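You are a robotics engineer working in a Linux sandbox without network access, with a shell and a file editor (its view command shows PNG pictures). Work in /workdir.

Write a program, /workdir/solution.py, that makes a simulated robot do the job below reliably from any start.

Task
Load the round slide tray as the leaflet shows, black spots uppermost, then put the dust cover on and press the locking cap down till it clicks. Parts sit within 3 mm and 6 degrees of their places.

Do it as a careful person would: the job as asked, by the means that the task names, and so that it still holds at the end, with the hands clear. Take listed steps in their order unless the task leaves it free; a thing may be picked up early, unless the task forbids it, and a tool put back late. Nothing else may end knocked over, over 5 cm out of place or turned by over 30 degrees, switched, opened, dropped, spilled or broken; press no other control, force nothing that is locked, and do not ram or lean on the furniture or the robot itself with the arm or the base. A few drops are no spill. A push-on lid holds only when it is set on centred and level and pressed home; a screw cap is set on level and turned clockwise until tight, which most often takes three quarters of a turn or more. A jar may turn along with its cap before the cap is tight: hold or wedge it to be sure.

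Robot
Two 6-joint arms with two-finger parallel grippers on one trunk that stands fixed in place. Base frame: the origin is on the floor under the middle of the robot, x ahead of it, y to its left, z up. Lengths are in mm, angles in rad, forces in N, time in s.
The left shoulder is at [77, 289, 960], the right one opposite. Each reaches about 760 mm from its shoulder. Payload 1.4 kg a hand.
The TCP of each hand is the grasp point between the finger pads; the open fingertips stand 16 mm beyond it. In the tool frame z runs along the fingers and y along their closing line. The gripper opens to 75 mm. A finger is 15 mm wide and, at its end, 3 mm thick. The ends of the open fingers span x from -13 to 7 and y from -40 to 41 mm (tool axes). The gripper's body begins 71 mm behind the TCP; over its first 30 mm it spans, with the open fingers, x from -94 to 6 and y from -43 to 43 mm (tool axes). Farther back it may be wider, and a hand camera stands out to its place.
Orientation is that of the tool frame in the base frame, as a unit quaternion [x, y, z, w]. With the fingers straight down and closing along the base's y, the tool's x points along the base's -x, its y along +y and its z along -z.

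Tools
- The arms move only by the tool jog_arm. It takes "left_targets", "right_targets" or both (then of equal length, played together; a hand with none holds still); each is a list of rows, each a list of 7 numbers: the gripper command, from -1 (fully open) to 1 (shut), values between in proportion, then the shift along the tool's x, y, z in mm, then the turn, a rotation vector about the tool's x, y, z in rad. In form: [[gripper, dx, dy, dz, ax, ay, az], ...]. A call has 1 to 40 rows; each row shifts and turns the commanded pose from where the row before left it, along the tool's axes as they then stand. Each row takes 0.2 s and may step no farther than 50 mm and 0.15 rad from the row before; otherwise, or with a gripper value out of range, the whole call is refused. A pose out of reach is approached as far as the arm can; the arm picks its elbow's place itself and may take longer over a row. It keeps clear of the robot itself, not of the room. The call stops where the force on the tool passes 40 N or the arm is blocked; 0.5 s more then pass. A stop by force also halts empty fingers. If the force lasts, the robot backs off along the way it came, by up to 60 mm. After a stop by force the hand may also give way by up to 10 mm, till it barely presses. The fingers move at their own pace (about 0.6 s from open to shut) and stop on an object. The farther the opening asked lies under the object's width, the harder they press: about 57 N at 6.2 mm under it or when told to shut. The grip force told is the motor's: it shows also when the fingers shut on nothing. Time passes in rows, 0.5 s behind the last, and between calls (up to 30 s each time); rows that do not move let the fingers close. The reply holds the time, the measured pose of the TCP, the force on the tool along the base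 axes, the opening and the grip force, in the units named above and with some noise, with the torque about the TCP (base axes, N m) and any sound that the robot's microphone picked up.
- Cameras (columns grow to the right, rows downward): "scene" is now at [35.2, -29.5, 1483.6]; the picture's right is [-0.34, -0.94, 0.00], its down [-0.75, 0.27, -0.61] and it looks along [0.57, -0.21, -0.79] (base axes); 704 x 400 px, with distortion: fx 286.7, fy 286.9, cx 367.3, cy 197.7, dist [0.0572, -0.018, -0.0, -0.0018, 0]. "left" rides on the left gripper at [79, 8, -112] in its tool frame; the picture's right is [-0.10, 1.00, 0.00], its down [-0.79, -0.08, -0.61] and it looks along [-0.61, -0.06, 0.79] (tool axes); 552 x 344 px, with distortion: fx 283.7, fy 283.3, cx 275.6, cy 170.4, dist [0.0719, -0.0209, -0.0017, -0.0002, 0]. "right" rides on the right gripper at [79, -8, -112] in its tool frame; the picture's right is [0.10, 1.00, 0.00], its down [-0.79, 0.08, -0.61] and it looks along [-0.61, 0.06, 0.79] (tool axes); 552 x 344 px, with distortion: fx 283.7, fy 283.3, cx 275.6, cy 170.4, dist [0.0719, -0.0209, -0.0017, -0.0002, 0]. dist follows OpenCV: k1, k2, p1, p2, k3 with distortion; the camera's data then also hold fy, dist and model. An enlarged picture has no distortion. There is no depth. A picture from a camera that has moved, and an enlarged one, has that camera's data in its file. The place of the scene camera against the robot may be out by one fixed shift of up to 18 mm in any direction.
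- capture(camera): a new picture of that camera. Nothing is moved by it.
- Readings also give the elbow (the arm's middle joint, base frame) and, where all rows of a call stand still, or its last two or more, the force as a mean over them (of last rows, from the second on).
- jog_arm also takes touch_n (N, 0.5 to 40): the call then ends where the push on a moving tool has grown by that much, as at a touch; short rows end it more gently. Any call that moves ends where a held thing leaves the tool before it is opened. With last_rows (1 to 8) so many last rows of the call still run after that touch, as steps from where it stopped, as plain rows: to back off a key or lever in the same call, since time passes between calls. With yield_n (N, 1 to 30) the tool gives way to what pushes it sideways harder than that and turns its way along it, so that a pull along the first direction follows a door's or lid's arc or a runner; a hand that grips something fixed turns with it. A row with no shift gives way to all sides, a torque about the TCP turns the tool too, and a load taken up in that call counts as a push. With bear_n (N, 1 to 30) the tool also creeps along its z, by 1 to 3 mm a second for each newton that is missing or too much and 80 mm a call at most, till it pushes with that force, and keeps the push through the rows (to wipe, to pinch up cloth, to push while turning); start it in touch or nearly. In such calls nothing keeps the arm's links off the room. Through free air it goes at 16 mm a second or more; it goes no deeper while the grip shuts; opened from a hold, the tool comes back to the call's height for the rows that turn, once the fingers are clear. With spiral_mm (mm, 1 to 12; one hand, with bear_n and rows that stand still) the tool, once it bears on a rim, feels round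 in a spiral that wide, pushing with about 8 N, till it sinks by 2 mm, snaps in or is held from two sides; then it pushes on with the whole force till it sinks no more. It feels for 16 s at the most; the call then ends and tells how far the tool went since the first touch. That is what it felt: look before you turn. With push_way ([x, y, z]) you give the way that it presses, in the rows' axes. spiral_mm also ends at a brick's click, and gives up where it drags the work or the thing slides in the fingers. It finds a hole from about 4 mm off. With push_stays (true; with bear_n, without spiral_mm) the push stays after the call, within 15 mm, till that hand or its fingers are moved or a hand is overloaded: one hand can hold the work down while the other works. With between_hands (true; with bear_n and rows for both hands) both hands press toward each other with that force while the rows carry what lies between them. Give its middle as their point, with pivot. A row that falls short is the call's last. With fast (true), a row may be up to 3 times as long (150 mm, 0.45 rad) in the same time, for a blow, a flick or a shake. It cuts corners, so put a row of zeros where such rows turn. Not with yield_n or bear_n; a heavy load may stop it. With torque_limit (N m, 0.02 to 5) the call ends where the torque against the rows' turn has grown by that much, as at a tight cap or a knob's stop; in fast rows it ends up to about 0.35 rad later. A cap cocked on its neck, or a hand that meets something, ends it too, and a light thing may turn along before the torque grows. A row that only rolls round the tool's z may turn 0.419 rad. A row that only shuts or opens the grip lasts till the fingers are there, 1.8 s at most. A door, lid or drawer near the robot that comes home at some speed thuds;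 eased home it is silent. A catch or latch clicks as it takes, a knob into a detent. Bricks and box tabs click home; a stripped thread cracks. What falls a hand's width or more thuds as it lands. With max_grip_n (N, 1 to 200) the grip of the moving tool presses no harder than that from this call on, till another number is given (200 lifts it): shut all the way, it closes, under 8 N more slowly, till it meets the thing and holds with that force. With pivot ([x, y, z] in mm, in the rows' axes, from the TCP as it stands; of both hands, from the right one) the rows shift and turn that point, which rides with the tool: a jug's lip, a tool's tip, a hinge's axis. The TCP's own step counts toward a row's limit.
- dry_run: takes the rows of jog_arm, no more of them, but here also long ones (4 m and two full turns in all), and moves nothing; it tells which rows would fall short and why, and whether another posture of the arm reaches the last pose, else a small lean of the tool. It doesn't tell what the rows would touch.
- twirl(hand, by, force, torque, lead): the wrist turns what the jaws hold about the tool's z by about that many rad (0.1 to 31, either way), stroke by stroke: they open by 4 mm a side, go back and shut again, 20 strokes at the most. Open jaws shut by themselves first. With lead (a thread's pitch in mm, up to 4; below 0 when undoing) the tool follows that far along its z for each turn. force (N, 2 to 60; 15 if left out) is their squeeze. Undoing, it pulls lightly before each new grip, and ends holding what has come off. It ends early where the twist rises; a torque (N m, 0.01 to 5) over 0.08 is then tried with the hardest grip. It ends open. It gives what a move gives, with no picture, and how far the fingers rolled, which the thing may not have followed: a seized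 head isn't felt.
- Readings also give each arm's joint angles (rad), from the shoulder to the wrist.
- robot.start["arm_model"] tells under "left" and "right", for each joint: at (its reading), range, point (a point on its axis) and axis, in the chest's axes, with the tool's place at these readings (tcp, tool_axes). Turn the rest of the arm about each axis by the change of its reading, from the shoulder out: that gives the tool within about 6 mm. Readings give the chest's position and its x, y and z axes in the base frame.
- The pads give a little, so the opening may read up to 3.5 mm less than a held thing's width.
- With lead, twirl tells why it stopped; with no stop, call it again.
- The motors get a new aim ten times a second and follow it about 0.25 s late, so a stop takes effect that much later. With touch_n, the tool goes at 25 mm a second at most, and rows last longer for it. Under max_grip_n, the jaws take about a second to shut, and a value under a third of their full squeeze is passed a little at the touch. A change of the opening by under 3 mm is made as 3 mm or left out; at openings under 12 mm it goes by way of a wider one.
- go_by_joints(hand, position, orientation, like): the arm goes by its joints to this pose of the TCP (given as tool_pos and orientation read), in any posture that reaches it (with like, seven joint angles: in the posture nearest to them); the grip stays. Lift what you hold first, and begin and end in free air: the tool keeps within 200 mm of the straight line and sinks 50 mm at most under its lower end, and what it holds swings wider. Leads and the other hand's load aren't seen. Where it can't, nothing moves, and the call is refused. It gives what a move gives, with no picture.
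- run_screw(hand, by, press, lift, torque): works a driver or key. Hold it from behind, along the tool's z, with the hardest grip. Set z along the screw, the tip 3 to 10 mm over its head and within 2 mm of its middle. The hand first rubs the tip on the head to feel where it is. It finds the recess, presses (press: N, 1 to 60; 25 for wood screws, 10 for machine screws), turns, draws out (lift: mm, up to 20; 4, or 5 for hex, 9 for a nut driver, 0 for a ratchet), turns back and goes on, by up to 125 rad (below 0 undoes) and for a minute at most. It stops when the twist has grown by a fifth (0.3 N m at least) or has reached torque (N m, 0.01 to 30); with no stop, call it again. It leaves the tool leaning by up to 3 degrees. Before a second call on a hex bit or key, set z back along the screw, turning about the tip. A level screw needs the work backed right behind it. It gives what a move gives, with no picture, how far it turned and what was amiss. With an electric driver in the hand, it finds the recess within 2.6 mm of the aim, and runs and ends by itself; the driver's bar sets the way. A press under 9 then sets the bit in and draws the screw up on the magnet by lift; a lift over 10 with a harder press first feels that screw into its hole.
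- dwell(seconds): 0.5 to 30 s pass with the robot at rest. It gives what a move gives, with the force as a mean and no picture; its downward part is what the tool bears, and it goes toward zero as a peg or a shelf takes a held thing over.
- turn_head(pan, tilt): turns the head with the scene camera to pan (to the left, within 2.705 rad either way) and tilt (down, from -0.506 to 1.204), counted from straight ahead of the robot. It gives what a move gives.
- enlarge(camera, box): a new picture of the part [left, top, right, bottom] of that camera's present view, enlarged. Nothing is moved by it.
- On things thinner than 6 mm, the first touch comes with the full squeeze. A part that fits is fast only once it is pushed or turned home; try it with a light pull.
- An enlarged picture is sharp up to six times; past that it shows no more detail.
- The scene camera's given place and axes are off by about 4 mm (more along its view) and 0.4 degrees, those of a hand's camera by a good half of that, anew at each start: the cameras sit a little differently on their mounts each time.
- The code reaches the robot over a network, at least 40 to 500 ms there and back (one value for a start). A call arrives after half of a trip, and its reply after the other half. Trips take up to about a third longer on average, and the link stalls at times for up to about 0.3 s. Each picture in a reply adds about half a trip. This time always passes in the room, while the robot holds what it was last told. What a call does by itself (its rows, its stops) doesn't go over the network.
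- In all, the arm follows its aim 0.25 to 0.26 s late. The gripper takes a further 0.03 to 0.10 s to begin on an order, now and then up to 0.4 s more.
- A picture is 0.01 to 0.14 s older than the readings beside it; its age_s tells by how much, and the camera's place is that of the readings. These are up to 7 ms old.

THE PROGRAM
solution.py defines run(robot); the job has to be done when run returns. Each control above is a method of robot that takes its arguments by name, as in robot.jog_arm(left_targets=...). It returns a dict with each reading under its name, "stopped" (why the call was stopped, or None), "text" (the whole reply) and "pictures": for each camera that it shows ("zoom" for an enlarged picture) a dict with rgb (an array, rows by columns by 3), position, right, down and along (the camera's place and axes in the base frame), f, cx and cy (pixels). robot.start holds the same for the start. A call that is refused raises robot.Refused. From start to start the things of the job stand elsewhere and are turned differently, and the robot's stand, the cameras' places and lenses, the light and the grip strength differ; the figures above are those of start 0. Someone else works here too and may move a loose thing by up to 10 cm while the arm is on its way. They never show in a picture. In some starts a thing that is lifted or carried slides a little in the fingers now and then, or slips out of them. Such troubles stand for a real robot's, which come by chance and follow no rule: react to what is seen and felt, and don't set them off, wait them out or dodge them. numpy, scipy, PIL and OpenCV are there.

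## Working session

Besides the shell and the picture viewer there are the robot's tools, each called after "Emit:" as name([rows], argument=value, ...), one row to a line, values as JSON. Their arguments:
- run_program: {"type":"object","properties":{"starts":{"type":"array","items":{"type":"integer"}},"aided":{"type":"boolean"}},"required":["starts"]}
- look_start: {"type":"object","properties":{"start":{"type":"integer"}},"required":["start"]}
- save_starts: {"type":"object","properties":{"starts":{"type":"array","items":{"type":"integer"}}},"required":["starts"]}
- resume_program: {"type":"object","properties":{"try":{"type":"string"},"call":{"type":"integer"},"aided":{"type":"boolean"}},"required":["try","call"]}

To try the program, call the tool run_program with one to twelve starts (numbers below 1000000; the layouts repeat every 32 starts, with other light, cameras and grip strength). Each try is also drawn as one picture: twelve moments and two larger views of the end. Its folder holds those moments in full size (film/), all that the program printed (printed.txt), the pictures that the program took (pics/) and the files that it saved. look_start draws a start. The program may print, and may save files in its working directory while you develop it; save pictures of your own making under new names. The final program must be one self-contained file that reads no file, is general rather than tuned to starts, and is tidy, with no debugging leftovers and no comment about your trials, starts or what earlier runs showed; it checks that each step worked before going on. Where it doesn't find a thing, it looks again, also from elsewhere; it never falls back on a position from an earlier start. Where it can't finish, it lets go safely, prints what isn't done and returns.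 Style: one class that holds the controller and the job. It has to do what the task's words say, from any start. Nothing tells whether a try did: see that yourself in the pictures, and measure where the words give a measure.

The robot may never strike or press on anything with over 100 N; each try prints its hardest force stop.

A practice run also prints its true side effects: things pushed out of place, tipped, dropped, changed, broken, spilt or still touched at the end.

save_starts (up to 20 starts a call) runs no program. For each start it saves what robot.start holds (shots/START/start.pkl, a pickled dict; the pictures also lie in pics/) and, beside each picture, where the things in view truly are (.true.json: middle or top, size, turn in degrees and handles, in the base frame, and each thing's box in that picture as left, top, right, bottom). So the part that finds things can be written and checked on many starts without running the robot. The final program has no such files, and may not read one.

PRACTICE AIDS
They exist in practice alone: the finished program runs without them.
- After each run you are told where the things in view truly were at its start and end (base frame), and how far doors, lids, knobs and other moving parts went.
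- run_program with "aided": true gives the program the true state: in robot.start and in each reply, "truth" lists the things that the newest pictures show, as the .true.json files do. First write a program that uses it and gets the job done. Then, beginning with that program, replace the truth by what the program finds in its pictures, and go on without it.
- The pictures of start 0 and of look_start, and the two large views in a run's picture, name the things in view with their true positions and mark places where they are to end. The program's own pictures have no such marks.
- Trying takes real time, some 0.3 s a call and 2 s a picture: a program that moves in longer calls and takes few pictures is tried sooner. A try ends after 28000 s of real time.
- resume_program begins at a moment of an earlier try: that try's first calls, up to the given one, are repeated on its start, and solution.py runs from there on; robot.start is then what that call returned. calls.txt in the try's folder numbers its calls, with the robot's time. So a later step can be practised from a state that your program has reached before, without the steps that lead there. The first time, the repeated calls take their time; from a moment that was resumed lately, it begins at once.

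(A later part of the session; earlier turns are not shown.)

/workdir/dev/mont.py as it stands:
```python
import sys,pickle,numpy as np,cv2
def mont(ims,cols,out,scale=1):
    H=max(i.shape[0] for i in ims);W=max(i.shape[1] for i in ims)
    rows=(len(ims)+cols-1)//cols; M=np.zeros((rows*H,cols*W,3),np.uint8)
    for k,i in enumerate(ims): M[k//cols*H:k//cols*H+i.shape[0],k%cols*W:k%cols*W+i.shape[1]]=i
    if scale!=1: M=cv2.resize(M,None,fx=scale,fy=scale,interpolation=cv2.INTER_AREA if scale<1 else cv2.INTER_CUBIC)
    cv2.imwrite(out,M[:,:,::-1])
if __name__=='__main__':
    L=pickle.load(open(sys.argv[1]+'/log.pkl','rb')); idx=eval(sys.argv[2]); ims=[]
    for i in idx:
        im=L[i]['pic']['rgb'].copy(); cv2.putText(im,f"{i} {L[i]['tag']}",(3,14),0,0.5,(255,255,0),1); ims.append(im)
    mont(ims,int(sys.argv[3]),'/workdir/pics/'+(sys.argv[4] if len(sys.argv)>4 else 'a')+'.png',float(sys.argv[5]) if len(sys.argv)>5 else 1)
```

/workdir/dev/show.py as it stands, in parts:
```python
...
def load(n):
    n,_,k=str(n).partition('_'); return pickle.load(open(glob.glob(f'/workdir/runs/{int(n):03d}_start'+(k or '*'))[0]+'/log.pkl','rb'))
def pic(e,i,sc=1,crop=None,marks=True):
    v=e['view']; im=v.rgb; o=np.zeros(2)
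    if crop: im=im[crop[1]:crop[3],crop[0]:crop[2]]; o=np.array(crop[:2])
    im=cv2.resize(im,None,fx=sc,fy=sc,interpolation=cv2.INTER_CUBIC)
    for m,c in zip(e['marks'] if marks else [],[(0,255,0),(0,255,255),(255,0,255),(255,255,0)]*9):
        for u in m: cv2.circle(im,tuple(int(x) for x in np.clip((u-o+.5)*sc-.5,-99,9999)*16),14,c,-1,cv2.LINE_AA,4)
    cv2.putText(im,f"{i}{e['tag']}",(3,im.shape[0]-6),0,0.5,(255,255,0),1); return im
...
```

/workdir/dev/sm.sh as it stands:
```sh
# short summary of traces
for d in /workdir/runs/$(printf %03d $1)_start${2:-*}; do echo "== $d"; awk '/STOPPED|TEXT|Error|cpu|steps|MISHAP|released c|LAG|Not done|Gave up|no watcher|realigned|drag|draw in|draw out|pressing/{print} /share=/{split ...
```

Emit:
run_program(starts=[2013,2014,2015,2016,2017,2018,2019,2020,2021,2022,2023,2024])

```text
start 2013: the program ran to its end; ended at 603 s after 394 calls; force stops 0; side effects: none; picture: runs/080_start2013/film.png
truly, at the start (base frame, mm): round slide tray middle [393.0, -172.0, 784.0], turned -172.0 degrees; blue slide middle [511.0, 75.0, 771.0], turned -67.0 degrees; yellow slide middle [468.0, 174.0, 771.0], turned -67.0 degrees; red slide middle [539.0, 8.0, 771.0], turned -67.0 degrees; white slide middle [440.0, 240.0, 771.0], turned -67.0 degrees; green slide middle [482.0, 141.0, 771.0], turned -67.0 degrees; orange slide middle [525.0, 42.0, 771.0], turned -67.0 degrees; purple slide middle [454.0, 207.0, 771.0], turned -67.0 degrees; pink slide middle [496.0, 108.0, 771.0], turned -67.0 degrees; dust cover middle [447.0, -464.0, 757.0], turned -79.0 degrees; locking cap middle [567.0, -211.0, 750.0], turned -47.0 degrees; black divider middle [395.0, 580.0, 756.0], turned -90.0 degrees; front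 cover middle [485.0, 580.0, 756.0], turned -90.0 degrees; slide sorter middle [489.0, 124.0, 751.0], turned -67.0 degrees; ribbed board middle [485.0, 665.0, 747.0], turned -90.0 degrees; yellow ticket pad middle [398.0, 750.0, 758.0], turned -90.0 degrees
truly, at the end (base frame, mm): round slide tray middle [390.0, -168.0, 784.0], turned 65.0 degrees; blue slide middle [442.0, -192.0, 771.0], turned 65.0 degrees; yellow slide middle [423.0, -215.0, 771.0], turned 35.0 degrees; red slide middle [396.0, -226.0, 771.0], turned 5.0 degrees; white slide middle [367.0, -220.0, 771.0], turned -25.0 degrees; green slide middle [343.0, -201.0, 771.0], turned -55.0 degrees; orange slide middle [334.0, -174.0, 771.0], turned -85.0 degrees; purple slide middle [338.0, -144.0, 771.0], turned -115.0 degrees; pink slide middle [357.0, -122.0, 771.0], turned -145.0 degrees; dust cover middle [391.0, -169.0, 799.0], turned -35.0 degrees; locking cap middle [390.0, -168.0, 827.0], turned -36.0 degrees; black divider middle [395.0, 580.0, 756.0], turned -90.0 degrees; front cover middle [485.0, 580.0, 756.0], turned -90.0 degrees

start 2014: the program ran to its end; ended at 620 s after 388 calls; force stops 0; side effects: none; picture: runs/080_start2014/film.png
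truly, at the start (base frame, mm): round slide tray middle [520.0, -206.0, 784.0], turned -69.0 degrees; blue slide middle [521.0, 70.0, 771.0], turned -82.0 degrees; yellow slide middle [507.0, 177.0, 771.0], turned -82.0 degrees; red slide middle [531.0, -1.0, 771.0], turned -82.0 degrees; white slide middle [497.0, 248.0, 771.0], turned -82.0 degrees; green slide middle [512.0, 141.0, 771.0], turned -82.0 degrees; orange slide middle [526.0, 34.0, 771.0], turned -82.0 degrees; purple slide middle [502.0, 213.0, 771.0], turned -82.0 degrees; pink slide middle [517.0, 106.0, 771.0], turned -82.0 degrees; dust cover middle [496.0, -567.0, 757.0], turned 2.0 degrees; locking cap middle [372.0, -343.0, 750.0], turned -48.0 degrees; black divider middle [445.0, 530.0, 756.0], turned -90.0 degrees; front cover middle [535.0, 530.0, 756.0], turned -90.0 degrees; slide sorter middle [514.0, 124.0, 751.0], turned -82.0 degrees; yellow ticket pad middle [448.0, 700.0, 758.0], turned -90.0 degrees; ribbed board middle [535.0, 615.0, 747.0], turned -90.0 degrees
truly, at the end (base frame, mm): round slide tray middle [518.0, -206.0, 784.0], turned 57.0 degrees; blue slide middle [565.0, -237.0, 771.0], turned 57.0 degrees; yellow slide middle [543.0, -256.0, 771.0], turned 26.0 degrees; red slide middle [514.0, -263.0, 771.0], turned -3.0 degrees; white slide middle [487.0, -254.0, 771.0], turned -33.0 degrees; green slide middle [467.0, -231.0, 771.0], turned -63.0 degrees; orange slide middle [460.0, -203.0, 771.0], turned -94.0 degrees; purple slide middle [470.0, -175.0, 771.0], turned -123.0 degrees; pink slide middle [492.0, -154.0, 771.0], turned -153.0 degrees; dust cover middle [517.0, -206.0, 799.0], turned 46.0 degrees; locking cap middle [518.0, -206.0, 827.0],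 turned -27.0 degrees; black divider middle [445.0, 530.0, 756.0], turned -90.0 degrees; yellow ticket pad middle [448.0, 700.0, 758.0], turned -90.0 degrees; front cover middle [535.0, 530.0, 756.0], turned -90.0 degrees

start 2015: the program ran to its end; ended at 634 s after 398 calls; force stops 0; side effects: none; picture: runs/080_start2015/film.png
truly, at the start (base frame, mm): round slide tray middle [471.0, -74.0, 784.0], turned 92.0 degrees; blue slide middle [516.0, 191.0, 771.0], turned -89.0 degrees; yellow slide middle [514.0, 299.0, 771.0], turned -89.0 degrees; red slide middle [517.0, 119.0, 771.0], turned -89.0 degrees; white slide middle [512.0, 371.0, 771.0], turned -89.0 degrees; green slide middle [514.0, 263.0, 771.0], turned -89.0 degrees; orange slide middle [516.0, 155.0, 771.0], turned -89.0 degrees; purple slide middle [513.0, 335.0, 771.0], turned -89.0 degrees; pink slide middle [515.0, 227.0, 771.0], turned -89.0 degrees; dust cover middle [511.0, -318.0, 757.0], turned -95.0 degrees; locking cap middle [368.0, -292.0, 750.0], turned 166.0 degrees; black divider middle [395.0, 680.0, 756.0], turned -90.0 degrees; front cover middle [485.0, 680.0, 756.0], turned -90.0 degrees; slide sorter middle [515.0, 245.0, 751.0], turned -89.0 degrees; ribbed board middle [485.0, 765.0, 747.0], turned -90.0 degrees
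truly, at the end (base frame, mm): round slide tray middle [469.0, -73.0, 784.0], turned 106.0 degrees; blue slide middle [524.0, -57.0, 771.0], turned 106.0 degrees; yellow slide middle [524.0, -86.0, 771.0], turned 76.0 degrees; red slide middle [510.0, -112.0, 771.0], turned 46.0 degrees; white slide middle [484.0, -127.0, 771.0], turned 16.0 degrees; green slide middle [455.0, -128.0, 771.0], turned -14.0 degrees; orange slide middle [429.0, -114.0, 771.0], turned -44.0 degrees; purple slide middle [414.0, -88.0, 771.0], turned -74.0 degrees; pink slide middle [414.0, -59.0, 771.0], turned -104.0 degrees; dust cover middle [469.0, -72.0, 799.0], turned -63.0 degrees; locking cap middle [469.0, -73.0, 827.0], turned -165.0 degrees; black divider middle [395.0, 680.0, 756.0], turned -90.0 degrees

start 2016: the program ran to its end; ended at 782 s after 391 calls; force stops 0; side effects: none; picture: runs/080_start2016/film.png
truly, at the start (base frame, mm): round slide tray middle [635.0, -96.0, 784.0], turned -56.0 degrees; blue slide middle [429.0, 7.0, 771.0], turned -60.0 degrees; yellow slide middle [375.0, 101.0, 771.0], turned -60.0 degrees; red slide middle [465.0, -55.0, 771.0], turned -60.0 degrees; white slide middle [339.0, 163.0, 771.0], turned -60.0 degrees; green slide middle [393.0, 69.0, 771.0], turned -60.0 degrees; orange slide middle [447.0, -24.0, 771.0], turned -60.0 degrees; purple slide middle [357.0, 132.0, 771.0], turned -60.0 degrees; pink slide middle [411.0, 38.0, 771.0], turned -60.0 degrees; dust cover middle [799.0, -282.0, 757.0], turned 28.0 degrees; locking cap middle [533.0, -191.0, 750.0], turned 95.0 degrees; slide sorter middle [402.0, 54.0, 751.0], turned -60.0 degrees; slide leaflet middle [570.0, 330.0, 873.0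], turned -51.0 degrees
truly, at the end (base frame, mm): round slide tray middle [634.0, -98.0, 784.0], turned 116.0 degrees; blue slide middle [684.0, -73.0, 771.0], turned 117.0 degrees; yellow slide middle [690.0, -102.0, 771.0], turned 86.0 degrees; red slide middle [681.0, -129.0, 771.0], turned 56.0 degrees; white slide middle [659.0, -149.0, 771.0], turned 26.0 degrees; green slide middle [630.0, -155.0, 771.0], turned -4.0 degrees; orange slide middle [602.0, -146.0, 771.0], turned -34.0 degrees; purple slide middle [582.0, -124.0, 771.0], turned -64.0 degrees; pink slide middle [577.0, -95.0, 771.0], turned -94.0 degrees; dust cover middle [634.0, -99.0, 799.0], turned 45.0 degrees; locking cap middle [634.0, -98.0, 827.0], turned 101.0 degrees; blue ticket pad middle [206.0, 532.0, 758.0], turned -45.0 degrees; front cover middle [145.0, 470.0, 756.0], turned -45.0 degrees; ribbed board middle [85.0, 530.0, 747.0], turned -45.0 degrees; box leaflet middle [220.0, 750.0, 873.0], turned 135.0 degrees; green ticket pad middle [25.0, 590.0, 758.0], turned -45.0 degrees

start 2017: the program ran to its end; ended at 668 s after 391 calls; force stops 0; side effects: none; picture: runs/080_start2017/film.png
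truly, at the start (base frame, mm): round slide tray middle [574.0, -101.0, 784.0], turned 41.0 degrees; blue slide middle [369.0, 0.0, 771.0], turned -66.0 degrees; yellow slide middle [325.0, 98.0, 771.0], turned -66.0 degrees; red slide middle [398.0, -66.0, 771.0], turned -66.0 degrees; white slide middle [296.0, 164.0, 771.0], turned -66.0 degrees; green slide middle [340.0, 66.0, 771.0], turned -66.0 degrees; orange slide middle [384.0, -33.0, 771.0], turned -66.0 degrees; purple slide middle [310.0, 131.0, 771.0], turned -66.0 degrees; pink slide middle [354.0, 33.0, 771.0], turned -66.0 degrees; dust cover middle [757.0, -277.0, 757.0], turned -42.0 degrees; locking cap middle [484.0, -193.0, 750.0], turned 30.0 degrees; slide sorter middle [347.0, 49.0, 751.0], turned -66.0 degrees; slide leaflet middle [534.0, 285.0, 873.0], turned -49.0 degrees
truly, at the end (base frame, mm): round slide tray middle [571.0, -100.0, 784.0], turned 129.0 degrees; blue slide middle [614.0, -64.0, 771.0], turned 129.0 degrees; yellow slide middle [626.0, -91.0, 771.0], turned 99.0 degrees; red slide middle [623.0, -121.0, 771.0], turned 69.0 degrees; white slide middle [607.0, -144.0, 771.0], turned 39.0 degrees; green slide middle [580.0, -156.0, 771.0], turned 10.0 degrees; orange slide middle [551.0, -153.0, 771.0], turned -21.0 degrees; purple slide middle [526.0, -136.0, 771.0], turned -50.0 degrees; pink slide middle [515.0, -109.0, 771.0], turned -81.0 degrees; dust cover middle [571.0, -100.0, 799.0], turned -20.0 degrees; locking cap middle [571.0, -100.0, 827.0], turned 22.0 degrees; blue ticket pad middle [136.0, 532.0, 758.0], turned -45.0 degrees; box leaflet middle [149.0, 750.0, 873.0], turned 135.0 degrees; ribbed board middle [14.0, 530.0, 747.0], turned -45.0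 degrees; slide leaflet middle [534.0, 285.0, 873.0], turned -49.0 degrees

start 2018: the program ran to its end; ended at 631 s after 391 calls; force stops 0; side effects: none; picture: runs/080_start2018/film.png
truly, at the start (base frame, mm): round slide tray middle [512.0, -29.0, 784.0], turned -136.0 degrees; blue slide middle [523.0, 234.0, 771.0], turned -110.0 degrees; yellow slide middle [560.0, 336.0, 771.0], turned -110.0 degrees; red slide middle [499.0, 166.0, 771.0], turned -110.0 degrees; white slide middle [585.0, 403.0, 771.0], turned -110.0 degrees; green slide middle [548.0, 302.0, 771.0], turned -110.0 degrees; orange slide middle [511.0, 200.0, 771.0], turned -110.0 degrees; purple slide middle [572.0, 370.0, 771.0], turned -110.0 degrees; pink slide middle [536.0, 268.0, 771.0], turned -110.0 degrees; dust cover middle [553.0, -307.0, 757.0], turned -74.0 degrees; locking cap middle [398.0, -245.0, 750.0], turned 12.0 degrees; black divider middle [444.0, 730.0, 756.0], turned -90.0 degrees; slide sorter middle [542.0, 285.0, 751.0], turned -110.0 degrees; front cover middle [535.0, 730.0, 756.0], turned -90.0 degrees
truly, at the end (base frame, mm): round slide tray middle [510.0, -33.0, 784.0], turned 52.0 degrees; blue slide middle [554.0, -67.0, 771.0], turned 53.0 degrees; yellow slide middle [531.0, -85.0, 771.0], turned 22.0 degrees; red slide middle [502.0, -89.0, 771.0], turned -8.0 degrees; white slide middle [475.0, -77.0, 771.0], turned -38.0 degrees; green slide middle [457.0, -54.0, 771.0], turned -68.0 degrees; orange slide middle [454.0, -25.0, 771.0], turned -98.0 degrees; purple slide middle [465.0, 2.0, 771.0], turned -128.0 degrees; pink slide middle [489.0, 20.0, 771.0], turned -158.0 degrees; dust cover middle [511.0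, -33.0, 799.0], turned -35.0 degrees; locking cap middle [510.0, -33.0, 827.0], turned 34.0 degrees

start 2019: the program ran to its end; ended at 636 s after 369 calls; force stops 0; side effects: none; picture: runs/080_start2019/film.png
truly, at the start (base frame, mm): round slide tray middle [466.0, -107.0, 784.0], turned 4.0 degrees; blue slide middle [512.0, 143.0, 771.0], turned -89.0 degrees; yellow slide middle [510.0, 251.0, 771.0], turned -89.0 degrees; red slide middle [514.0, 71.0, 771.0], turned -89.0 degrees; white slide middle [508.0, 323.0, 771.0], turned -89.0 degrees; green slide middle [511.0, 215.0, 771.0], turned -89.0 degrees; orange slide middle [513.0, 107.0, 771.0], turned -89.0 degrees; purple slide middle [509.0, 287.0, 771.0], turned -89.0 degrees; pink slide middle [512.0, 179.0, 771.0], turned -89.0 degrees; dust cover middle [447.0, -388.0, 757.0], turned 17.0 degrees; locking cap middle [320.0, -184.0, 750.0], turned -154.0 degrees; black divider middle [395.0, 630.0, 756.0], turned -90.0 degrees; front cover middle [485.0, 630.0, 756.0], turned -90.0 degrees; slide sorter middle [511.0, 197.0, 751.0], turned -89.0 degrees; ribbed board middle [485.0, 715.0, 747.0], turned -90.0 degrees; yellow ticket pad middle [398.0, 800.0, 758.0], turned -90.0 degrees
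truly, at the end (base frame, mm): round slide tray middle [464.0, -111.0, 784.0], turned 74.0 degrees; blue slide middle [518.0, -127.0, 771.0], turned 74.0 degrees; yellow slide middle [503.0, -152.0, 771.0], turned 43.0 degrees; red slide middle [478.0, -166.0, 771.0], turned 14.0 degrees; white slide middle [448.0, -165.0, 771.0], turned -16.0 degrees; green slide middle [423.0, -150.0, 771.0], turned -46.0 degrees; orange slide middle [409.0, -125.0, 771.0], turned -76.0 degrees; purple slide middle [410.0, -95.0, 771.0], turned -106.0 degrees; pink slide middle [426.0, -70.0, 771.0], turned -137.0 degrees; dust cover middle [465.0, -111.0, 799.0], turned 56.0 degrees; locking cap middle [464.0, -111.0, 827.0], turned -153.0 degrees; black divider middle [395.0, 630.0, 756.0], turned -90.0 degrees; front cover middle [485.0, 630.0, 756.0], turned -90.0 degrees

start 2020: the program ran to its end; ended at 701 s after 418 calls; force stops 0; side effects: none; picture: runs/080_start2020/film.png
truly, at the start (base frame, mm): round slide tray middle [496.0, -119.0, 784.0], turned -171.0 degrees; blue slide middle [506.0, 112.0, 771.0], turned -112.0 degrees; yellow slide middle [546.0, 212.0, 771.0], turned -112.0 degrees; red slide middle [480.0, 45.0, 771.0], turned -112.0 degrees; white slide middle [573.0, 279.0, 771.0], turned -112.0 degrees; green slide middle [533.0, 179.0, 771.0], turned -112.0 degrees; orange slide middle [493.0, 78.0, 771.0], turned -112.0 degrees; purple slide middle [560.0, 245.0, 771.0], turned -112.0 degrees; pink slide middle [520.0, 145.0, 771.0], turned -112.0 degrees; dust cover middle [521.0, -457.0, 757.0], turned -158.0 degrees; locking cap middle [573.0, -272.0, 750.0], turned 41.0 degrees; black divider middle [445.0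, 630.0, 756.0], turned -90.0 degrees; front cover middle [535.0, 630.0, 756.0], turned -90.0 degrees; ribbed board middle [535.0, 715.0, 747.0], turned -90.0 degrees; yellow ticket pad middle [448.0, 800.0, 758.0], turned -90.0 degrees
truly, at the end (base frame, mm): round slide tray middle [492.0, -122.0, 784.0], turned 45.0 degrees; blue slide middle [532.0, -162.0, 771.0], turned 45.0 degrees; yellow slide middle [507.0, -177.0, 771.0], turned 15.0 degrees; red slide middle [478.0, -178.0, 771.0], turned -15.0 degrees; white slide middle [452.0, -163.0, 771.0], turned -45.0 degrees; green slide middle [437.0, -137.0, 771.0], turned -75.0 degrees; orange slide middle [438.0, -108.0, 771.0], turned -104.0 degrees; purple slide middle [452.0, -82.0, 771.0], turned -134.0 degrees; pink slide middle [477.0, -67.0, 771.0], turned -165.0 degrees; dust cover middle [493.0, -123.0, 799.0], turned -121.0 degrees; locking cap middle [492.0, -122.0, 827.0], turned 60.0 degrees; black divider middle [445.0, 630.0, 756.0], turned -90.0 degrees

start 2021: the program ran to its end; ended at 680 s after 378 calls; force stops 0; side effects: none; picture: runs/080_start2021/film.png
truly, at the start (base frame, mm): round slide tray middle [493.0, -115.0, 784.0], turned -48.0 degrees; blue slide middle [516.0, 155.0, 771.0], turned -103.0 degrees; yellow slide middle [541.0, 260.0, 771.0], turned -103.0 degrees; red slide middle [499.0, 85.0, 771.0], turned -103.0 degrees; white slide middle [558.0, 330.0, 771.0], turned -103.0 degrees; green slide middle [533.0, 225.0, 771.0], turned -103.0 degrees; orange slide middle [508.0, 120.0, 771.0], turned -103.0 degrees; purple slide middle [550.0, 295.0, 771.0], turned -103.0 degrees; pink slide middle [525.0, 190.0, 771.0],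 turned -103.0 degrees; dust cover middle [495.0, -363.0, 757.0], turned 97.0 degrees; locking cap middle [633.0, -343.0, 750.0], turned -44.0 degrees; black divider middle [444.0, 630.0, 756.0], turned -90.0 degrees; front cover middle [535.0, 630.0, 756.0], turned -90.0 degrees; yellow ticket pad middle [448.0, 800.0, 758.0], turned -90.0 degrees
truly, at the end (base frame, mm): round slide tray middle [490.0, -113.0, 784.0], turned 65.0 degrees; blue slide middle [541.0, -138.0, 771.0], turned 65.0 degrees; yellow slide middle [523.0, -160.0, 771.0], turned 35.0 degrees; red slide middle [495.0, -170.0, 771.0], turned 5.0 degrees; white slide middle [466.0, -164.0, 771.0], turned -25.0 degrees; green slide middle [444.0, -145.0, 771.0], turned -55.0 degrees; orange slide middle [434.0, -118.0, 771.0], turned -85.0 degrees; purple slide middle [440.0, -89.0, 771.0], turned -115.0 degrees; pink slide middle [458.0, -67.0, 771.0], turned -145.0 degrees; dust cover middle [491.0, -113.0, 799.0], turned 129.0 degrees; locking cap middle [490.0, -113.0, 827.0], turned -17.0 degrees; black divider middle [444.0, 630.0, 756.0], turned -90.0 degrees

start 2022: the program ran to its end; ended at 634 s after 402 calls; force stops 0; side effects: none; picture: runs/080_start2022/film.png
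truly, at the start (base frame, mm): round slide tray middle [620.0, -76.0, 784.0], turned -60.0 degrees; blue slide middle [453.0, 91.0, 771.0], turned -50.0 degrees; yellow slide middle [383.0, 174.0, 771.0], turned -50.0 degrees; red slide middle [499.0, 36.0, 771.0], turned -50.0 degrees; white slide middle [336.0, 229.0, 771.0], turned -50.0 degrees; green slide middle [406.0, 146.0, 771.0], turned -50.0 degrees; orange slide middle [476.0, 64.0, 771.0], turned -50.0 degrees; purple slide middle [360.0, 201.0, 771.0], turned -50.0 degrees; pink slide middle [429.0, 119.0, 771.0], turned -50.0 degrees; dust cover middle [795.0, -302.0, 757.0], turned 2.0 degrees; locking cap middle [538.0, -207.0, 750.0], turned -89.0 degrees; slide sorter middle [418.0, 133.0, 751.0], turned -50.0 degrees; slide leaflet middle [555.0, 335.0, 873.0], turned -42.0 degrees; front cover middle [74.0, 470.0, 756.0], turned -45.0 degrees; blue ticket pad middle [136.0, 532.0, 758.0], turned -45.0 degrees
truly, at the end (base frame, mm): round slide tray middle [618.0, -78.0, 784.0], turned 142.0 degrees; blue slide middle [653.0, -33.0, 771.0], turned 142.0 degrees; yellow slide middle [671.0, -56.0, 771.0], turned 112.0 degrees; red slide middle [674.0, -85.0, 771.0], turned 82.0 degrees; white slide middle [664.0, -113.0, 771.0], turned 52.0 degrees; green slide middle [639.0, -131.0, 771.0], turned 22.0 degrees; orange slide middle [610.0, -135.0, 771.0], turned -8.0 degrees; purple slide middle [583.0, -123.0, 771.0], turned -38.0 degrees; pink slide middle [566.0, -99.0, 771.0], turned -68.0 degrees; dust cover middle [618.0, -78.0, 799.0], turned 24.0 degrees; locking cap middle [618.0, -78.0, 827.0], turned -79.0 degrees; blue ticket pad middle [136.0, 532.0, 758.0], turned -45.0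 degrees; box leaflet middle [149.0, 750.0, 873.0], turned 135.0 degrees; ribbed board middle [14.0, 530.0, 747.0], turned -45.0 degrees

start 2023: the program ran to its end; ended at 737 s after 373 calls; force stops 0; side effects: none; picture: runs/080_start2023/film.png
truly, at the start (base frame, mm): round slide tray middle [483.0, -157.0, 784.0], turned -84.0 degrees; blue slide middle [490.0, 111.0, 771.0], turned -65.0 degrees; yellow slide middle [444.0, 209.0, 771.0], turned -65.0 degrees; red slide middle [520.0, 45.0, 771.0], turned -65.0 degrees; white slide middle [414.0, 274.0, 771.0], turned -65.0 degrees; green slide middle [459.0, 176.0, 771.0], turned -65.0 degrees; orange slide middle [505.0, 78.0, 771.0], turned -65.0 degrees; purple slide middle [429.0, 241.0, 771.0], turned -65.0 degrees; pink slide middle [475.0, 143.0, 771.0], turned -65.0 degrees; dust cover middle [459.0, -448.0, 757.0], turned 71.0 degrees; locking cap middle [304.0, -270.0, 750.0], turned 82.0 degrees; black divider middle [394.0, 580.0, 756.0], turned -90.0 degrees; front cover middle [485.0, 580.0, 756.0], turned -90.0 degrees; slide sorter middle [467.0, 160.0, 751.0], turned -65.0 degrees; ribbed board middle [485.0, 665.0, 747.0], turned -90.0 degrees; yellow ticket pad middle [398.0, 750.0, 758.0], turned -90.0 degrees
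truly, at the end (base frame, mm): round slide tray middle [481.0, -152.0, 784.0], turned 70.0 degrees; blue slide middle [535.0, -171.0, 771.0], turned 70.0 degrees; yellow slide middle [518.0, -195.0, 771.0], turned 40.0 degrees; red slide middle [492.0, -208.0, 771.0], turned 10.0 degrees; white slide middle [462.0, -205.0, 771.0], turned -20.0 degrees; green slide middle [438.0, -188.0, 771.0], turned -50.0 degrees; orange slide middle [425.0, -162.0, 771.0], turned -80.0 degrees; purple slide middle [428.0, -133.0, 771.0], turned -110.0 degrees; pink slide middle [445.0, -108.0, 771.0], turned -140.0 degrees; dust cover middle [481.0, -152.0, 799.0], turned 112.0 degrees; locking cap middle [481.0, -152.0, 827.0], turned 125.0 degrees; black divider middle [394.0, 580.0, 756.0], turned -90.0 degrees; front cover middle [485.0, 580.0, 756.0], turned -90.0 degrees

start 2024: the program ran to its end; ended at 654 s after 369 calls; force stops 0; side effects: none; picture: runs/080_start2024/film.png
truly, at the start (base frame, mm): round slide tray middle [481.0, -162.0, 784.0], turned -115.0 degrees; blue slide middle [516.0, 85.0, 771.0], turned -64.0 degrees; yellow slide middle [469.0, 182.0, 771.0], turned -64.0 degrees; red slide middle [547.0, 20.0, 771.0], turned -64.0 degrees; white slide middle [438.0, 247.0, 771.0], turned -64.0 degrees; green slide middle [485.0, 149.0, 771.0], turned -64.0 degrees; orange slide middle [531.0, 52.0, 771.0], turned -64.0 degrees; purple slide middle [454.0, 214.0, 771.0], turned -64.0 degrees; pink slide middle [500.0, 117.0, 771.0], turned -64.0 degrees; dust cover middle [483.0, -491.0, 757.0], turned -124.0 degrees; locking cap middle [630.0, -49.0, 750.0], turned -180.0 degrees; slide sorter middle [492.0,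 133.0, 751.0], turned -64.0 degrees
truly, at the end (base frame, mm): round slide tray middle [473.0, -162.0, 784.0], turned 168.0 degrees; blue slide middle [486.0, -106.0, 771.0], turned 168.0 degrees; yellow slide middle [511.0, -120.0, 771.0], turned 138.0 degrees; red slide middle [527.0, -144.0, 771.0], turned 108.0 degrees; white slide middle [529.0, -174.0, 771.0], turned 78.0 degrees; green slide middle [516.0, -200.0, 771.0], turned 47.0 degrees; orange slide middle [491.0, -215.0, 771.0], turned 18.0 degrees; purple slide middle [461.0, -218.0, 771.0], turned -13.0 degrees; pink slide middle [435.0, -204.0, 771.0], turned -42.0 degrees; dust cover middle [474.0, -162.0, 799.0], turned -81.0 degrees; locking cap middle [473.0, -162.0, 827.0], turned -156.0 degrees; black divider middle [445.0, 630.0, 756.0], turned -90.0 degrees
```

```bash
cd /workdir; sh dev/sm.sh 80 | grep -v "released c\|^cpu\|realigned" | cut -c1-220 | head -90; grep -h "" runs/080_start*/printed.txt | sort | uniq -c
```

```text
== /workdir/runs/080_start2013
== /workdir/runs/080_start2014
[191] t=308.4 entered 13 [0. 0.] [ 1.  -0.9 10.9]
[292] t=465.7 entered 13 [0. 0.] [ 1.6 -1.2 10.9]
== /workdir/runs/080_start2015
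== /workdir/runs/080_start2016
[262] t=509.5 steps 11
[317] t=621.4 draw in right 743.24 52.0 [-110.    -3.2   -0. ]
#93 right cover n=27 share=0.42 [-0.4 -0.2 -0.8] [-0.2 -0.2  0. ]
#95 right cover n=34 share=0.53 [-0.6 -0.1 -0.7] [ 0.2 -0.3 -0. ]
[379] t=754.0 entered 13 [0. 0.] [1.5 0.5 9.2]
== /workdir/runs/080_start2017
[311] t=529.9 drag right cover 55.0 [ 4.   0.1 29. ] 689.42 [-110.    -3.1   -0. ]
#92 right cover n=29 share=0.49 [-1.5 -0.1 -0.9] [-0.3  3.2  0. ]
#94 right cover n=32 share=0.54 [-0.8 -0.4 -0.2] [ 0.   0.7 -0. ]
[379] t=645.0 entered 13 [0. 0.] [0.2 0.6 7.4]
== /workdir/runs/080_start2018
[82] t=136.8 entered 13 [0. 0.] [ 2.   1.7 11.2]
[83] t=138.5 entered 3 [0. 0.] [ 1.8  1.1 10.9]
[84] t=140.4 entered 5 [0. 0.] [ 2.1  0.3 10.3]
[135] t=225.6 entered 13 [0. 0.] [ 0.4  0.1 11.5]
[136] t=227.2 entered 3 [0. 0.] [ 0.  -0.2 11.4]
[298] t=488.9 entered 13 [0. 0.] [ 1.8  1.4 11.9]
[302] t=495.1 entered 13 [-0.7 -0.6] [ 0.5  1.2 11.9]
[323] t=524.2 MISHAP the cover was moved
== /workdir/runs/080_start2019
#89 right cover n=26 share=0.47 [-0.6 -0.4 -0.2] [-0.5  0.2  0. ]
== /workdir/runs/080_start2020
   TEXT 77 right hand out of reach, approached as far as the arm can: row 1 (row 1: the arm can't take that pose from this posture; short by 0.0 mm and 0.052 rad)
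[77] STOPPED None
   TEXT 328 stopped in row 6 (right hand): the held thing left the tool; the commanded pose is now the measured one
[328] STOPPED stopped in row 6 (right hand): the held thing left the tool; the commanded pose is now the measured one
[328] t=559.2 MISHAP the cover slipped out of the right hand
   TEXT 349 heard: thud
   TEXT 349 stopped in row 6 (right hand): the held thing left the tool; the commanded pose is now the measured one
[349] STOPPED stopped in row 6 (right hand): the held thing left the tool; the commanded pose is now the measured one
[349] t=588.9 MISHAP the cover slipped out of the right hand
== /workdir/runs/080_start2021
== /workdir/runs/080_start2022
[209] t=324.4 steps 11
[283] t=436.9 steps 11
[313] t=483.8 draw in right 741.81 52.0 [-110.     1.1   -0. ]
#88 right cover n=23 share=0.48 [-7.8 -2.7 -0.3] [-0.  -0.   0.1]
[316] t=490.0 MISHAP the cover is not where it was
[327] t=506.5 draw in right 742.64 52.0 [-110.     1.1   -0. ]
#100 right cover n=22 share=0.35 [-1.5  0.6  0.8] [ 1.4 -0.4 -0. ]
#102 right cover n=20 share=0.32 [-0.6 -0.4 -1. ] [ 0.5  0.4 -0. ]
#104 right cover n=29 share=0.44 [-0.5 -0.5  0.1] [ 0.1  0.2 -0. ]
[389] t=611.4 entered 13 [0. 0.] [0.9 0.3 8.6]
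== /workdir/runs/080_start2023
== /workdir/runs/080_start2024
```

```bash
cd /workdir; grep -n "" runs/080_start2020/trace.txt | sed -n '/\[31[5-9]\]/,$p' | cut -c1-200 | head -150
```

```text
305:[315] t=533.6 released pink [-0.1 -0.2 -0.3  0.4 -0.1  0.1]
306:[315] t=533.6 MARK cover
307:[315] t=533.6 plan cover right 15.0
308:#87 right cover n=57 share=0.98 [-0.5 -1.4 -0.2] [-0.2  0.1 -0. ]
309:#88 right cover n=55 share=1.00 [ 0.1  0.3 -0.1] [-0.3  0.2 -0. ]
310:    settle 22 [ 1.1 -0.4 -1.6] [ 0.1  0.3 -0.1]
311:    settle 8 [ 0.5  0.3 -0.2] [ 0.   0.1 -0.1]
312:    settle 0 [ 1.7 -0.   0.9] [ 0.  0. -0.]
313:    settle 0 [-0.6 -0.2  1. ] [ 0.  -0.1  0.1]
314:[326] t=556.0 gripped cover 40.9
315:[327] t=557.0 gripped cover 40.9
316:   TEXT 328 stopped in row 6 (right hand): the held thing left the tool; the commanded pose is now the measured one
317:[328] STOPPED stopped in row 6 (right hand): the held thing left the tool; the commanded pose is now the measured one
318:[328] t=559.2 MISHAP the cover slipped out of the right hand
319:[328] t=559.2 MARK mishap
320:Mishap: the cover slipped out of the right hand.
321:[333] t=563.7 find cover
322:#93 scene cover n=83 share=0.87 [-5.6  1.5  0.1] [-0.   0.2  2. ]
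323:[337] t=569.1 MARK cover
324:[337] t=569.1 plan cover right 15.0
325:#94 right cover n=55 share=1.00 [-0.2  0.1 -0.1] [-0.2  0.1 -0. ]
326:#95 right cover n=55 share=0.96 [0.4 0.4 0.1] [-0.3  0.2 -0.2]
327:    settle 22 [ 0.2  0.5 -2.5] [0.  0.1 0.1]
328:    settle 8 [ 0.4  0.1 -0.8] [-0.  -0.1  0. ]
329:    settle 0 [-1.  -0.5  0.5] [-0.1  0.1  0.1]
330:[346] t=583.3 gripped cover 40.7
331:[347] t=584.3 gripped cover 40.7
332:   TEXT 349 heard: thud
333:   TEXT 349 stopped in row 6 (right hand): the held thing left the tool; the commanded pose is now the measured one
334:[349] STOPPED stopped in row 6 (right hand): the held thing left the tool; the commanded pose is now the measured one
335:[349] t=588.9 MISHAP the cover slipped out of the right hand
336:[349] t=588.9 MARK mishap
337:Mishap: the cover slipped out of the right hand.
338:[352] t=588.9 find cover
339:#100 scene cover n=86 share=0.91 [-2.6  3.9  0.1] [ 0.   0.1 -2.4]
340:[356] t=595.0 MARK cover
341:[356] t=595.0 plan cover right 15.0
342:#101 right cover n=57 share=0.98 [ 0.4 -0.3 -0.3] [-0.2  0.  -0. ]
343:#102 right cover n=54 share=1.00 [0.3 0.5 0.2] [-0.3  0.1 -0. ]
344:    settle 22 [ 2.9  1.7 -1.2] [ 0.1 -0.  -0.1]
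345:    settle 8 [ 1.1  0.8 -0.3] [ 0.1 -0.  -0.1]
346:    settle 0 [-0.   0.2 -0.9] [-0.3 -0.1  0.3]
347:[365] t=608.6 gripped cover 40.5
348:[366] t=609.6 gripped cover 40.5
349:#103 right tray n=122 share=0.76 [-0.1 -0.5  0.1] [ 0. -0.  0.]
350:#103 right cover n=31 share=0.57 [-0.  -0.2 -0.1] [-0.4 -0.1  0. ]
351:    settle 12 [0.9 0.5 0.6] [-0.1 -0.1  0.1]
352:    settle 0 [ 0.2  0.9 -0.5] [-0.1 -0.4  0.1]
353:#104 left tray n=110 share=0.79 [ 0.6  1.1 -0.4] [-0.1 -0.2 -0.4]
354:#104 left cover n=68 share=0.82 [ 0.   0.  -0.3] [-0.2  0.  -0. ]
355:#105 right tray n=89 share=0.66 [-0.2  0.   0. ] [ 0.1 -0.   0. ]
356:#105 right cover n=36 share=0.67 [-0. -0.  0.] [-0.1 -0.1 -0. ]
357:    settle 5 [ 0.1  0.4 -0.6] [ 0.1 -0.3  0.1]
358:    settle 0 [ 1.8 -0.1  2.1] [-0.1 -0.3 -0.2]
359:    settle 0 [-0.3  0.1  2. ] [-0.2  0.1 -0.1]
360:[378] t=631.3 entered 13 [0. 0.] [-0.5  0.2 -1.1]
361:    settle 0 [ 0.   0.1 -0.8] [-0.1  0.3 -0.1]
362:#106 right tray n=49 share=0.63 [-0.2  0.4 -0.2] [ 0.1 -0.1 -0.4]
363:[380] t=632.7 down [-0.1 -0.5  0.3]
364:#107 right tray n=101 share=0.70 [0.  0.  0.3] [ 0.1 -0.   0.1]
365:#107 right cover n=57 share=1.00 [-0.1 -0.4  0.6] [-0.1  0.3  0. ]
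366:#108 left tray n=114 share=0.82 [ 0.4 -0.1  0.2] [-0.1 -0.  -0.3]
367:#108 left cover n=88 share=0.98 [ 0.4  0.4 -0.3] [ 0.1 -0.2  0. ]
368:[384] t=636.7 released cover [ 0.1 -0.3  0.2 -0.1  0.2 -0. ]
369:[384] t=636.7 MARK cap
370:[384] t=636.7 plan cap right 15.0
371:#109 right cap n=51 share=0.98 [ 0.7 -0.9 -0.2] [ 0. -0.  0.]
372:#110 right cap n=51 share=0.98 [-0.6  1.  -0.3] [-0. -0.  0.]
373:    settle 22 [ 0.1  2.9 -2.9] [-0.1 -0.   0. ]
374:    settle 8 [1.1 1.1 1.2] [-0.1 -0.3  0. ]
375:    settle 0 [-0.6  0.1  0.1] [-0.1 -0.2  0. ]
376:[394] t=655.6 gripped cap 24.6
377:[395] t=656.6 gripped cap 24.6
378:#111 right tray n=101 share=0.66 [ 0.  -0.3  0.3] [ 0.1 -0.1  0.1]
379:#111 right cap n=42 share=0.82 [-0.  -0.1 -1.1] [-0.5  0.4  0. ]
380:    settle 12 [-1.3  0.8 -0.9] [-0.2 -0.1 -0.2]
381:    settle 0 [ 0.5  0.8 -1.1] [-0.2 -0.1 -0.2]
382:#112 left tray n=90 share=0.77 [ 0.7  0.7 -0.4] [-0.1  0.  -0.2]
383:#112 left cap n=26 share=0.96 [ 0.7  0.1 -0.6] [-0.   0.1  0. ]
384:#113 right tray n=73 share=0.71 [ 0.3 -0.3 -0.3] [ 0.1 -0.  -0.2]
385:#113 right cap n=46 share=0.90 [ 0.1 -0.  -0.3] [-0.1  0.6  0. ]
386:    settle 5 [1.9 0.4 2.7] [ 0.1 -0.3 -0.1]
387:    settle 0 [-0.4 -0.5 -2.3] [-0.   0.2  0.1]
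388:[406] t=677.8 entered 13 [0. 0.] [0.3 0.8 4.6]
389:    settle 0 [-0.3 -0.6 -3.9] [-0.  0.  0.]
390:#114 right tray n=59 share=0.69 [-0.6  0.7  0.3] [-0.  -0.   0.1]
391:[408] t=679.0 down [-0.  -0.2  3.4]
392:[409] t=681.0 press 12 [1.6, 0.3, 5.6] [-0.1  0.   0.4]
393:[410] t=682.5 press 24 [-0.8, 0.8, 9.1] [ 0.4 -0.5 -0.1]
394:   TEXT 411 heard: snap
395:[411] t=684.1 press 36 [-1.2, -0.2, 15.3] [ 0.1 -0.9 -1.5]
396:#115 right tray n=98 share=0.65 [ 0.6 -0.4 -0.1] [ 0.1 -0.  -0.1]
397:#115 right cap n=49 share=0.94 [ 0.1 -0.1 -0.7] [0.3 0.2 0. ]
398:#116 left tray n=90 share=0.77 [ 0.2  0.1 -0. ] [-0.   0.  -0.1]
399:#116 left cap n=50 share=0.98 [-0.  -0.2 -0.1] [ 0.3 -0.2  0. ]
400:[416] t=689.3 released cap [-0.  -0.1 -0.5  0.2 -0.  -0. ]
401:The tray is loaded, covered and locked.
402:left off [ 0.1 -0.3  0.6  2.1  1.8 -2.8] gain% [-0.1  0.5 -0.9 -0.1 -0.1 -0.2] foot [ 7.8 -5.6 -0. ] mount [ 0.1 -1.4  0.9] [0.1 0.1 0.1]
403:right off [ 0.9  0.1 -0.1 -2.   1.8 -0.8] gain% [-0.1  0.1 -0.4 -0.  -0.2 -0.2] foot [-9.7  0.6  0.1] mount [-0.4 -0.5  0.6] [-0.  -0.1 -0. ]
404:scene [13.   6.2 -1.1] table [-0.1]
405:cpu 29.599894672 clock 700.9 calls 418 pics 117
```

View /workdir/runs/080_start2020/film.png

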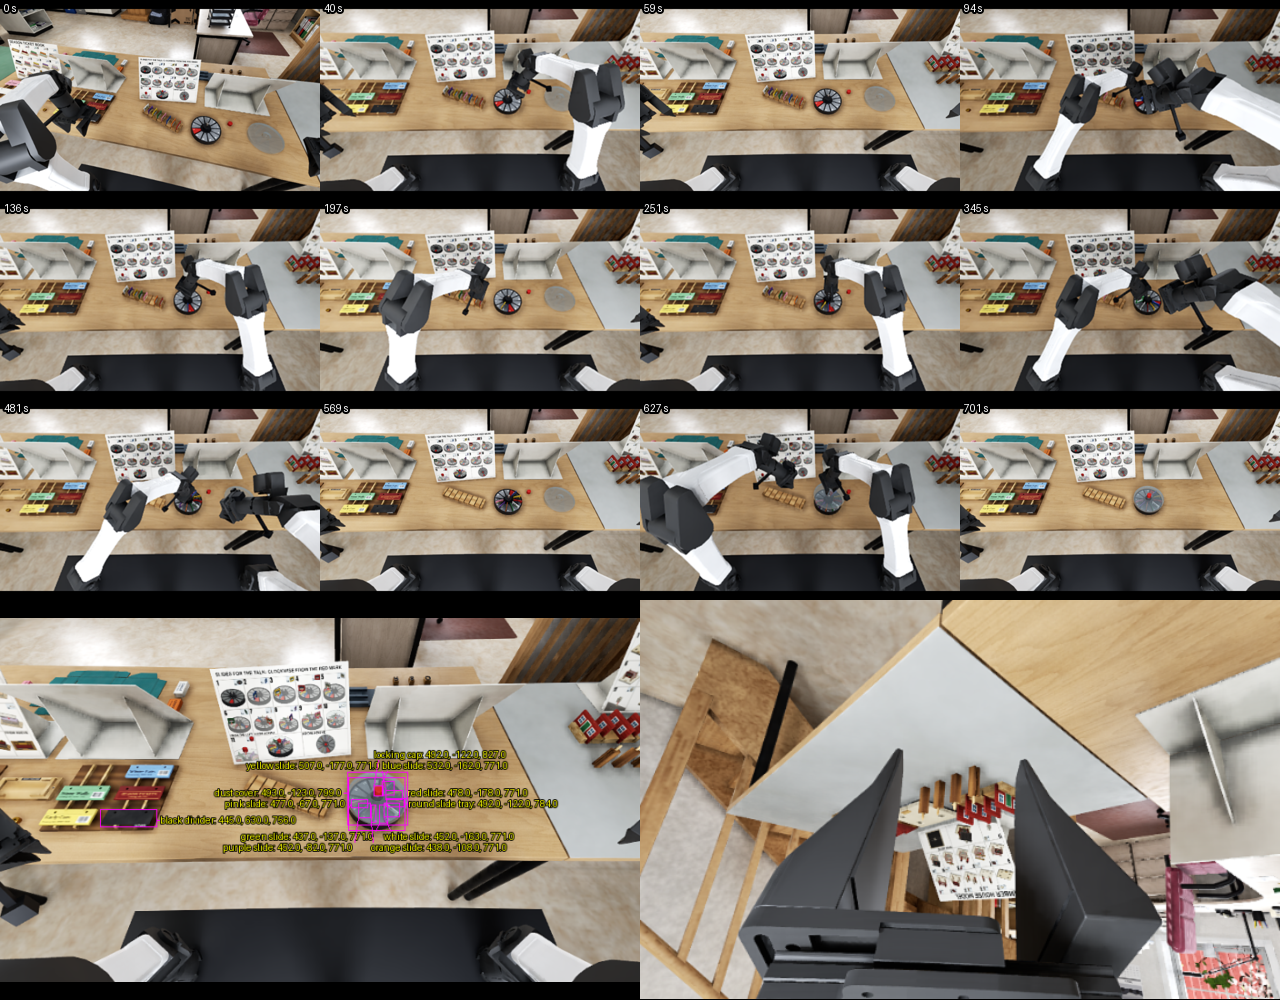

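```bash
cd /workdir/dev; cat show.py; ls ../runs/080_start2013 ../runs/080_start2013/pics | head -30; ls ../runs/080_start2013/pics | wc -l; du -sh ../runs; df -h /workdir | tail -1
```

```text
import sys,pickle,glob,numpy as np,cv2
from mont import mont
def load(n):
    n,_,k=str(n).partition('_'); return pickle.load(open(glob.glob(f'/workdir/runs/{int(n):03d}_start'+(k or '*'))[0]+'/log.pkl','rb'))
def pic(e,i,sc=1,crop=None,marks=True):
    v=e['view']; im=v.rgb; o=np.zeros(2)
    if crop: im=im[crop[1]:crop[3],crop[0]:crop[2]]; o=np.array(crop[:2])
    im=cv2.resize(im,None,fx=sc,fy=sc,interpolation=cv2.INTER_CUBIC)
    for m,c in zip(e['marks'] if marks else [],[(0,255,0),(0,255,255),(255,0,255),(255,255,0)]*9):
        for u in m: cv2.circle(im,tuple(int(x) for x in np.clip((u-o+.5)*sc-.5,-99,9999)*16),14,c,-1,cv2.LINE_AA,4)
    cv2.putText(im,f"{i}{e['tag']}",(3,im.shape[0]-6),0,0.5,(255,255,0),1); return im
if __name__=='__main__':
    a=sys.argv; L=load(a[1]); sc=float(a[4]) if len(a)>4 else 1; crop=eval(a[5]) if len(a)>5 else None
    mont([pic(L[i],i%len(L),sc,crop,len(a)<7) for i in eval(a[2])],int(a[3]),'/workdir/pics/a.png')
../runs/080_start2013:
calls.txt
film
film.png
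log.pkl
pics
printed.txt
snap_108_slot2.pkl
snap_152_slot3.pkl
snap_202_slot4.pkl
snap_229_slot5.pkl
snap_260_slot6.pkl
snap_307_slot7.pkl
snap_334_cover.pkl
snap_34_slot0.pkl
snap_362_cap.pkl
snap_61_slot1.pkl
solution.py
trace.txt

../runs/080_start2013/pics:
000_left.json
000_left.png
000_right.json
000_right.png
000_scene.json
000_scene.png
005_scene.json
005_scene.png
006_zoom.json
216
28G	../runs
/dev/vda        252G   30G   53G  36% /
```

```bash
cd /workdir/dev; cat > z1.py <<'E'
import sys
from show import *
ims=[]
for s in range(2013,2025):
    L=load(f'80_{s}')
    tags=[(i,e['tag']) for i,e in enumerate(L)]
    k=[i for i,t in tags if 'rack' in t and 'scene' in t]
    if s==2013: print(tags[:20])
    ims.append(pic(L[k[0]],s,0.7,None,False))
mont(ims,3,'/workdir/pics/a.png')
E
python3 z1.py
```

```text
[(0, ' s'), (1, ' s tray'), (2, ' l tray'), (3, ' l tray'), (4, ' l tray'), (5, ' r tray'), (6, ' r tray'), (7, ' r tray'), (8, ' s'), (9, ' s tray'), (10, ' s'), (11, ' s rack'), (12, ' s'), (13, ' s cover'), (14, ' s'), (15, ' s cap'), (16, ' s'), (17, ' l rack blue'), (18, ' l rack'), (19, ' l tray blue')]Traceback (most recent call last):
  File "/workdir/dev/z1.py", line 9, in <module>
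    ims.append(pic(L[k[0]],s,0.7,None,False))
                     ~^^^
IndexError: list index out of range
```

View /workdir/pics/a.png

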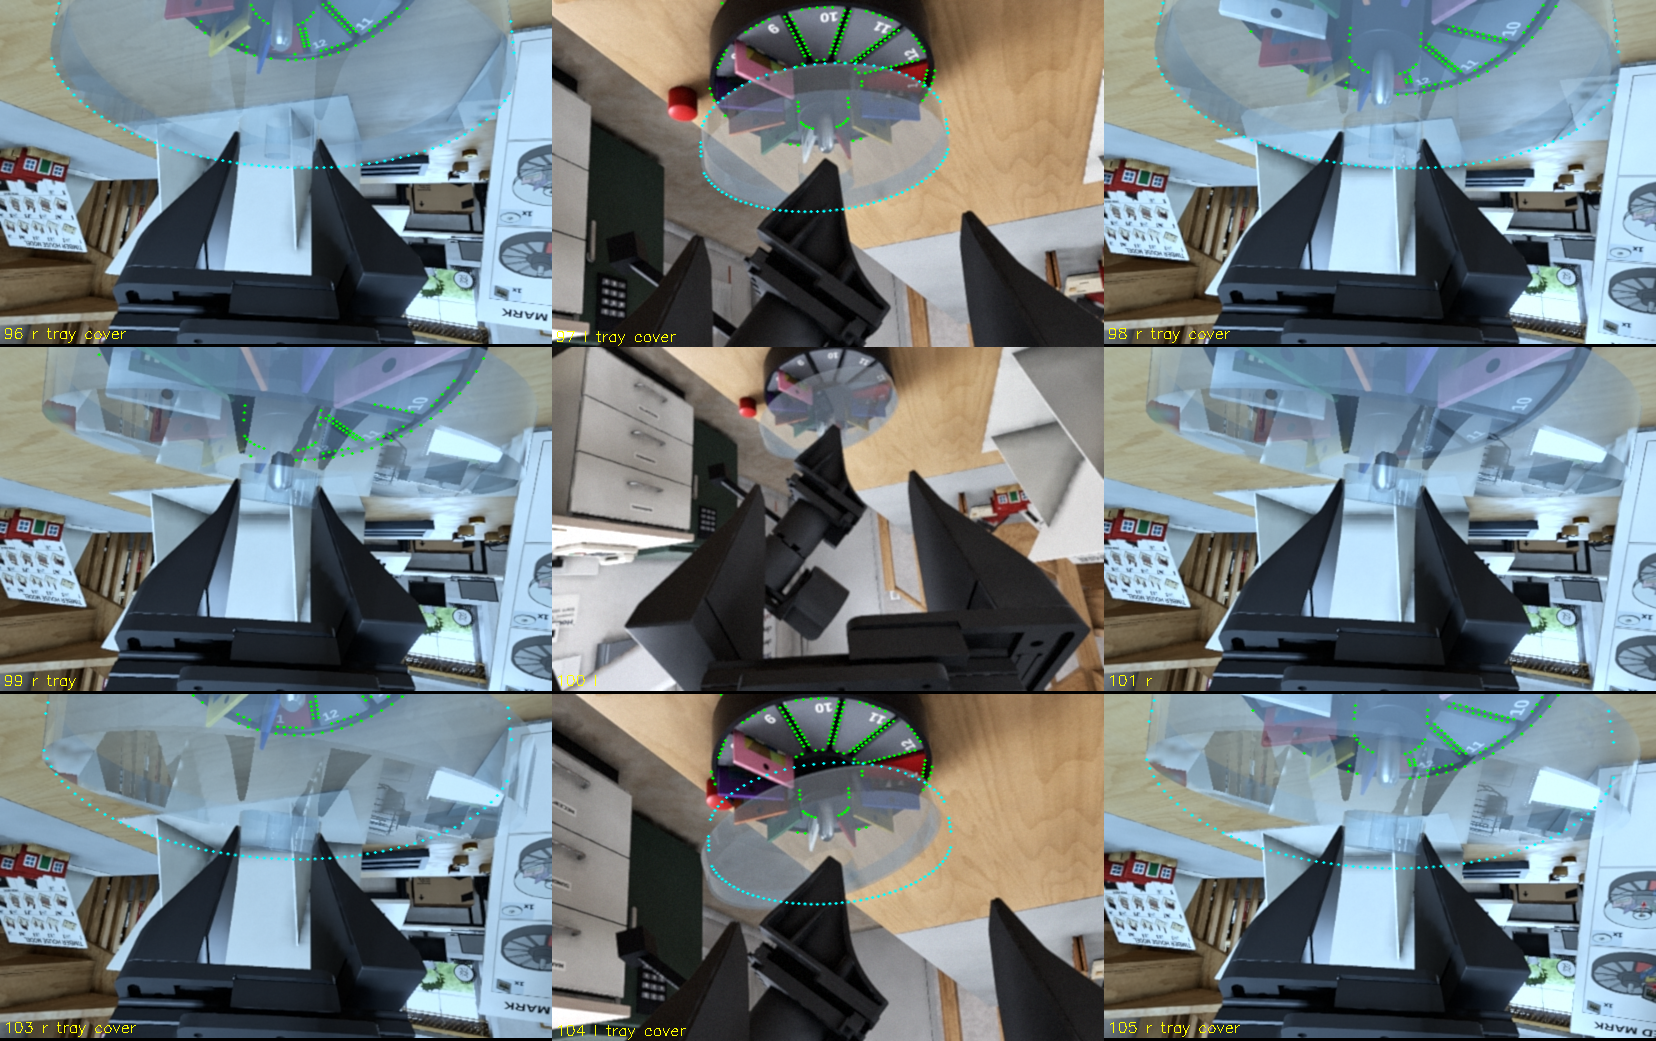

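```bash
cd /workdir/dev; cat > z1.py <<'E'
import sys
from show import *
ims=[]
for s in range(2013,2025):
    L=load(f'80_{s}')
    k=[i for i,e in enumerate(L) if 'tray pink' in e['tag']]
    ims.append(pic(L[k[-1]],s,0.9,None,False))
mont(ims,3,'/workdir/pics/a.png')
E
python3 z1.py
```

```text
(no output)
```

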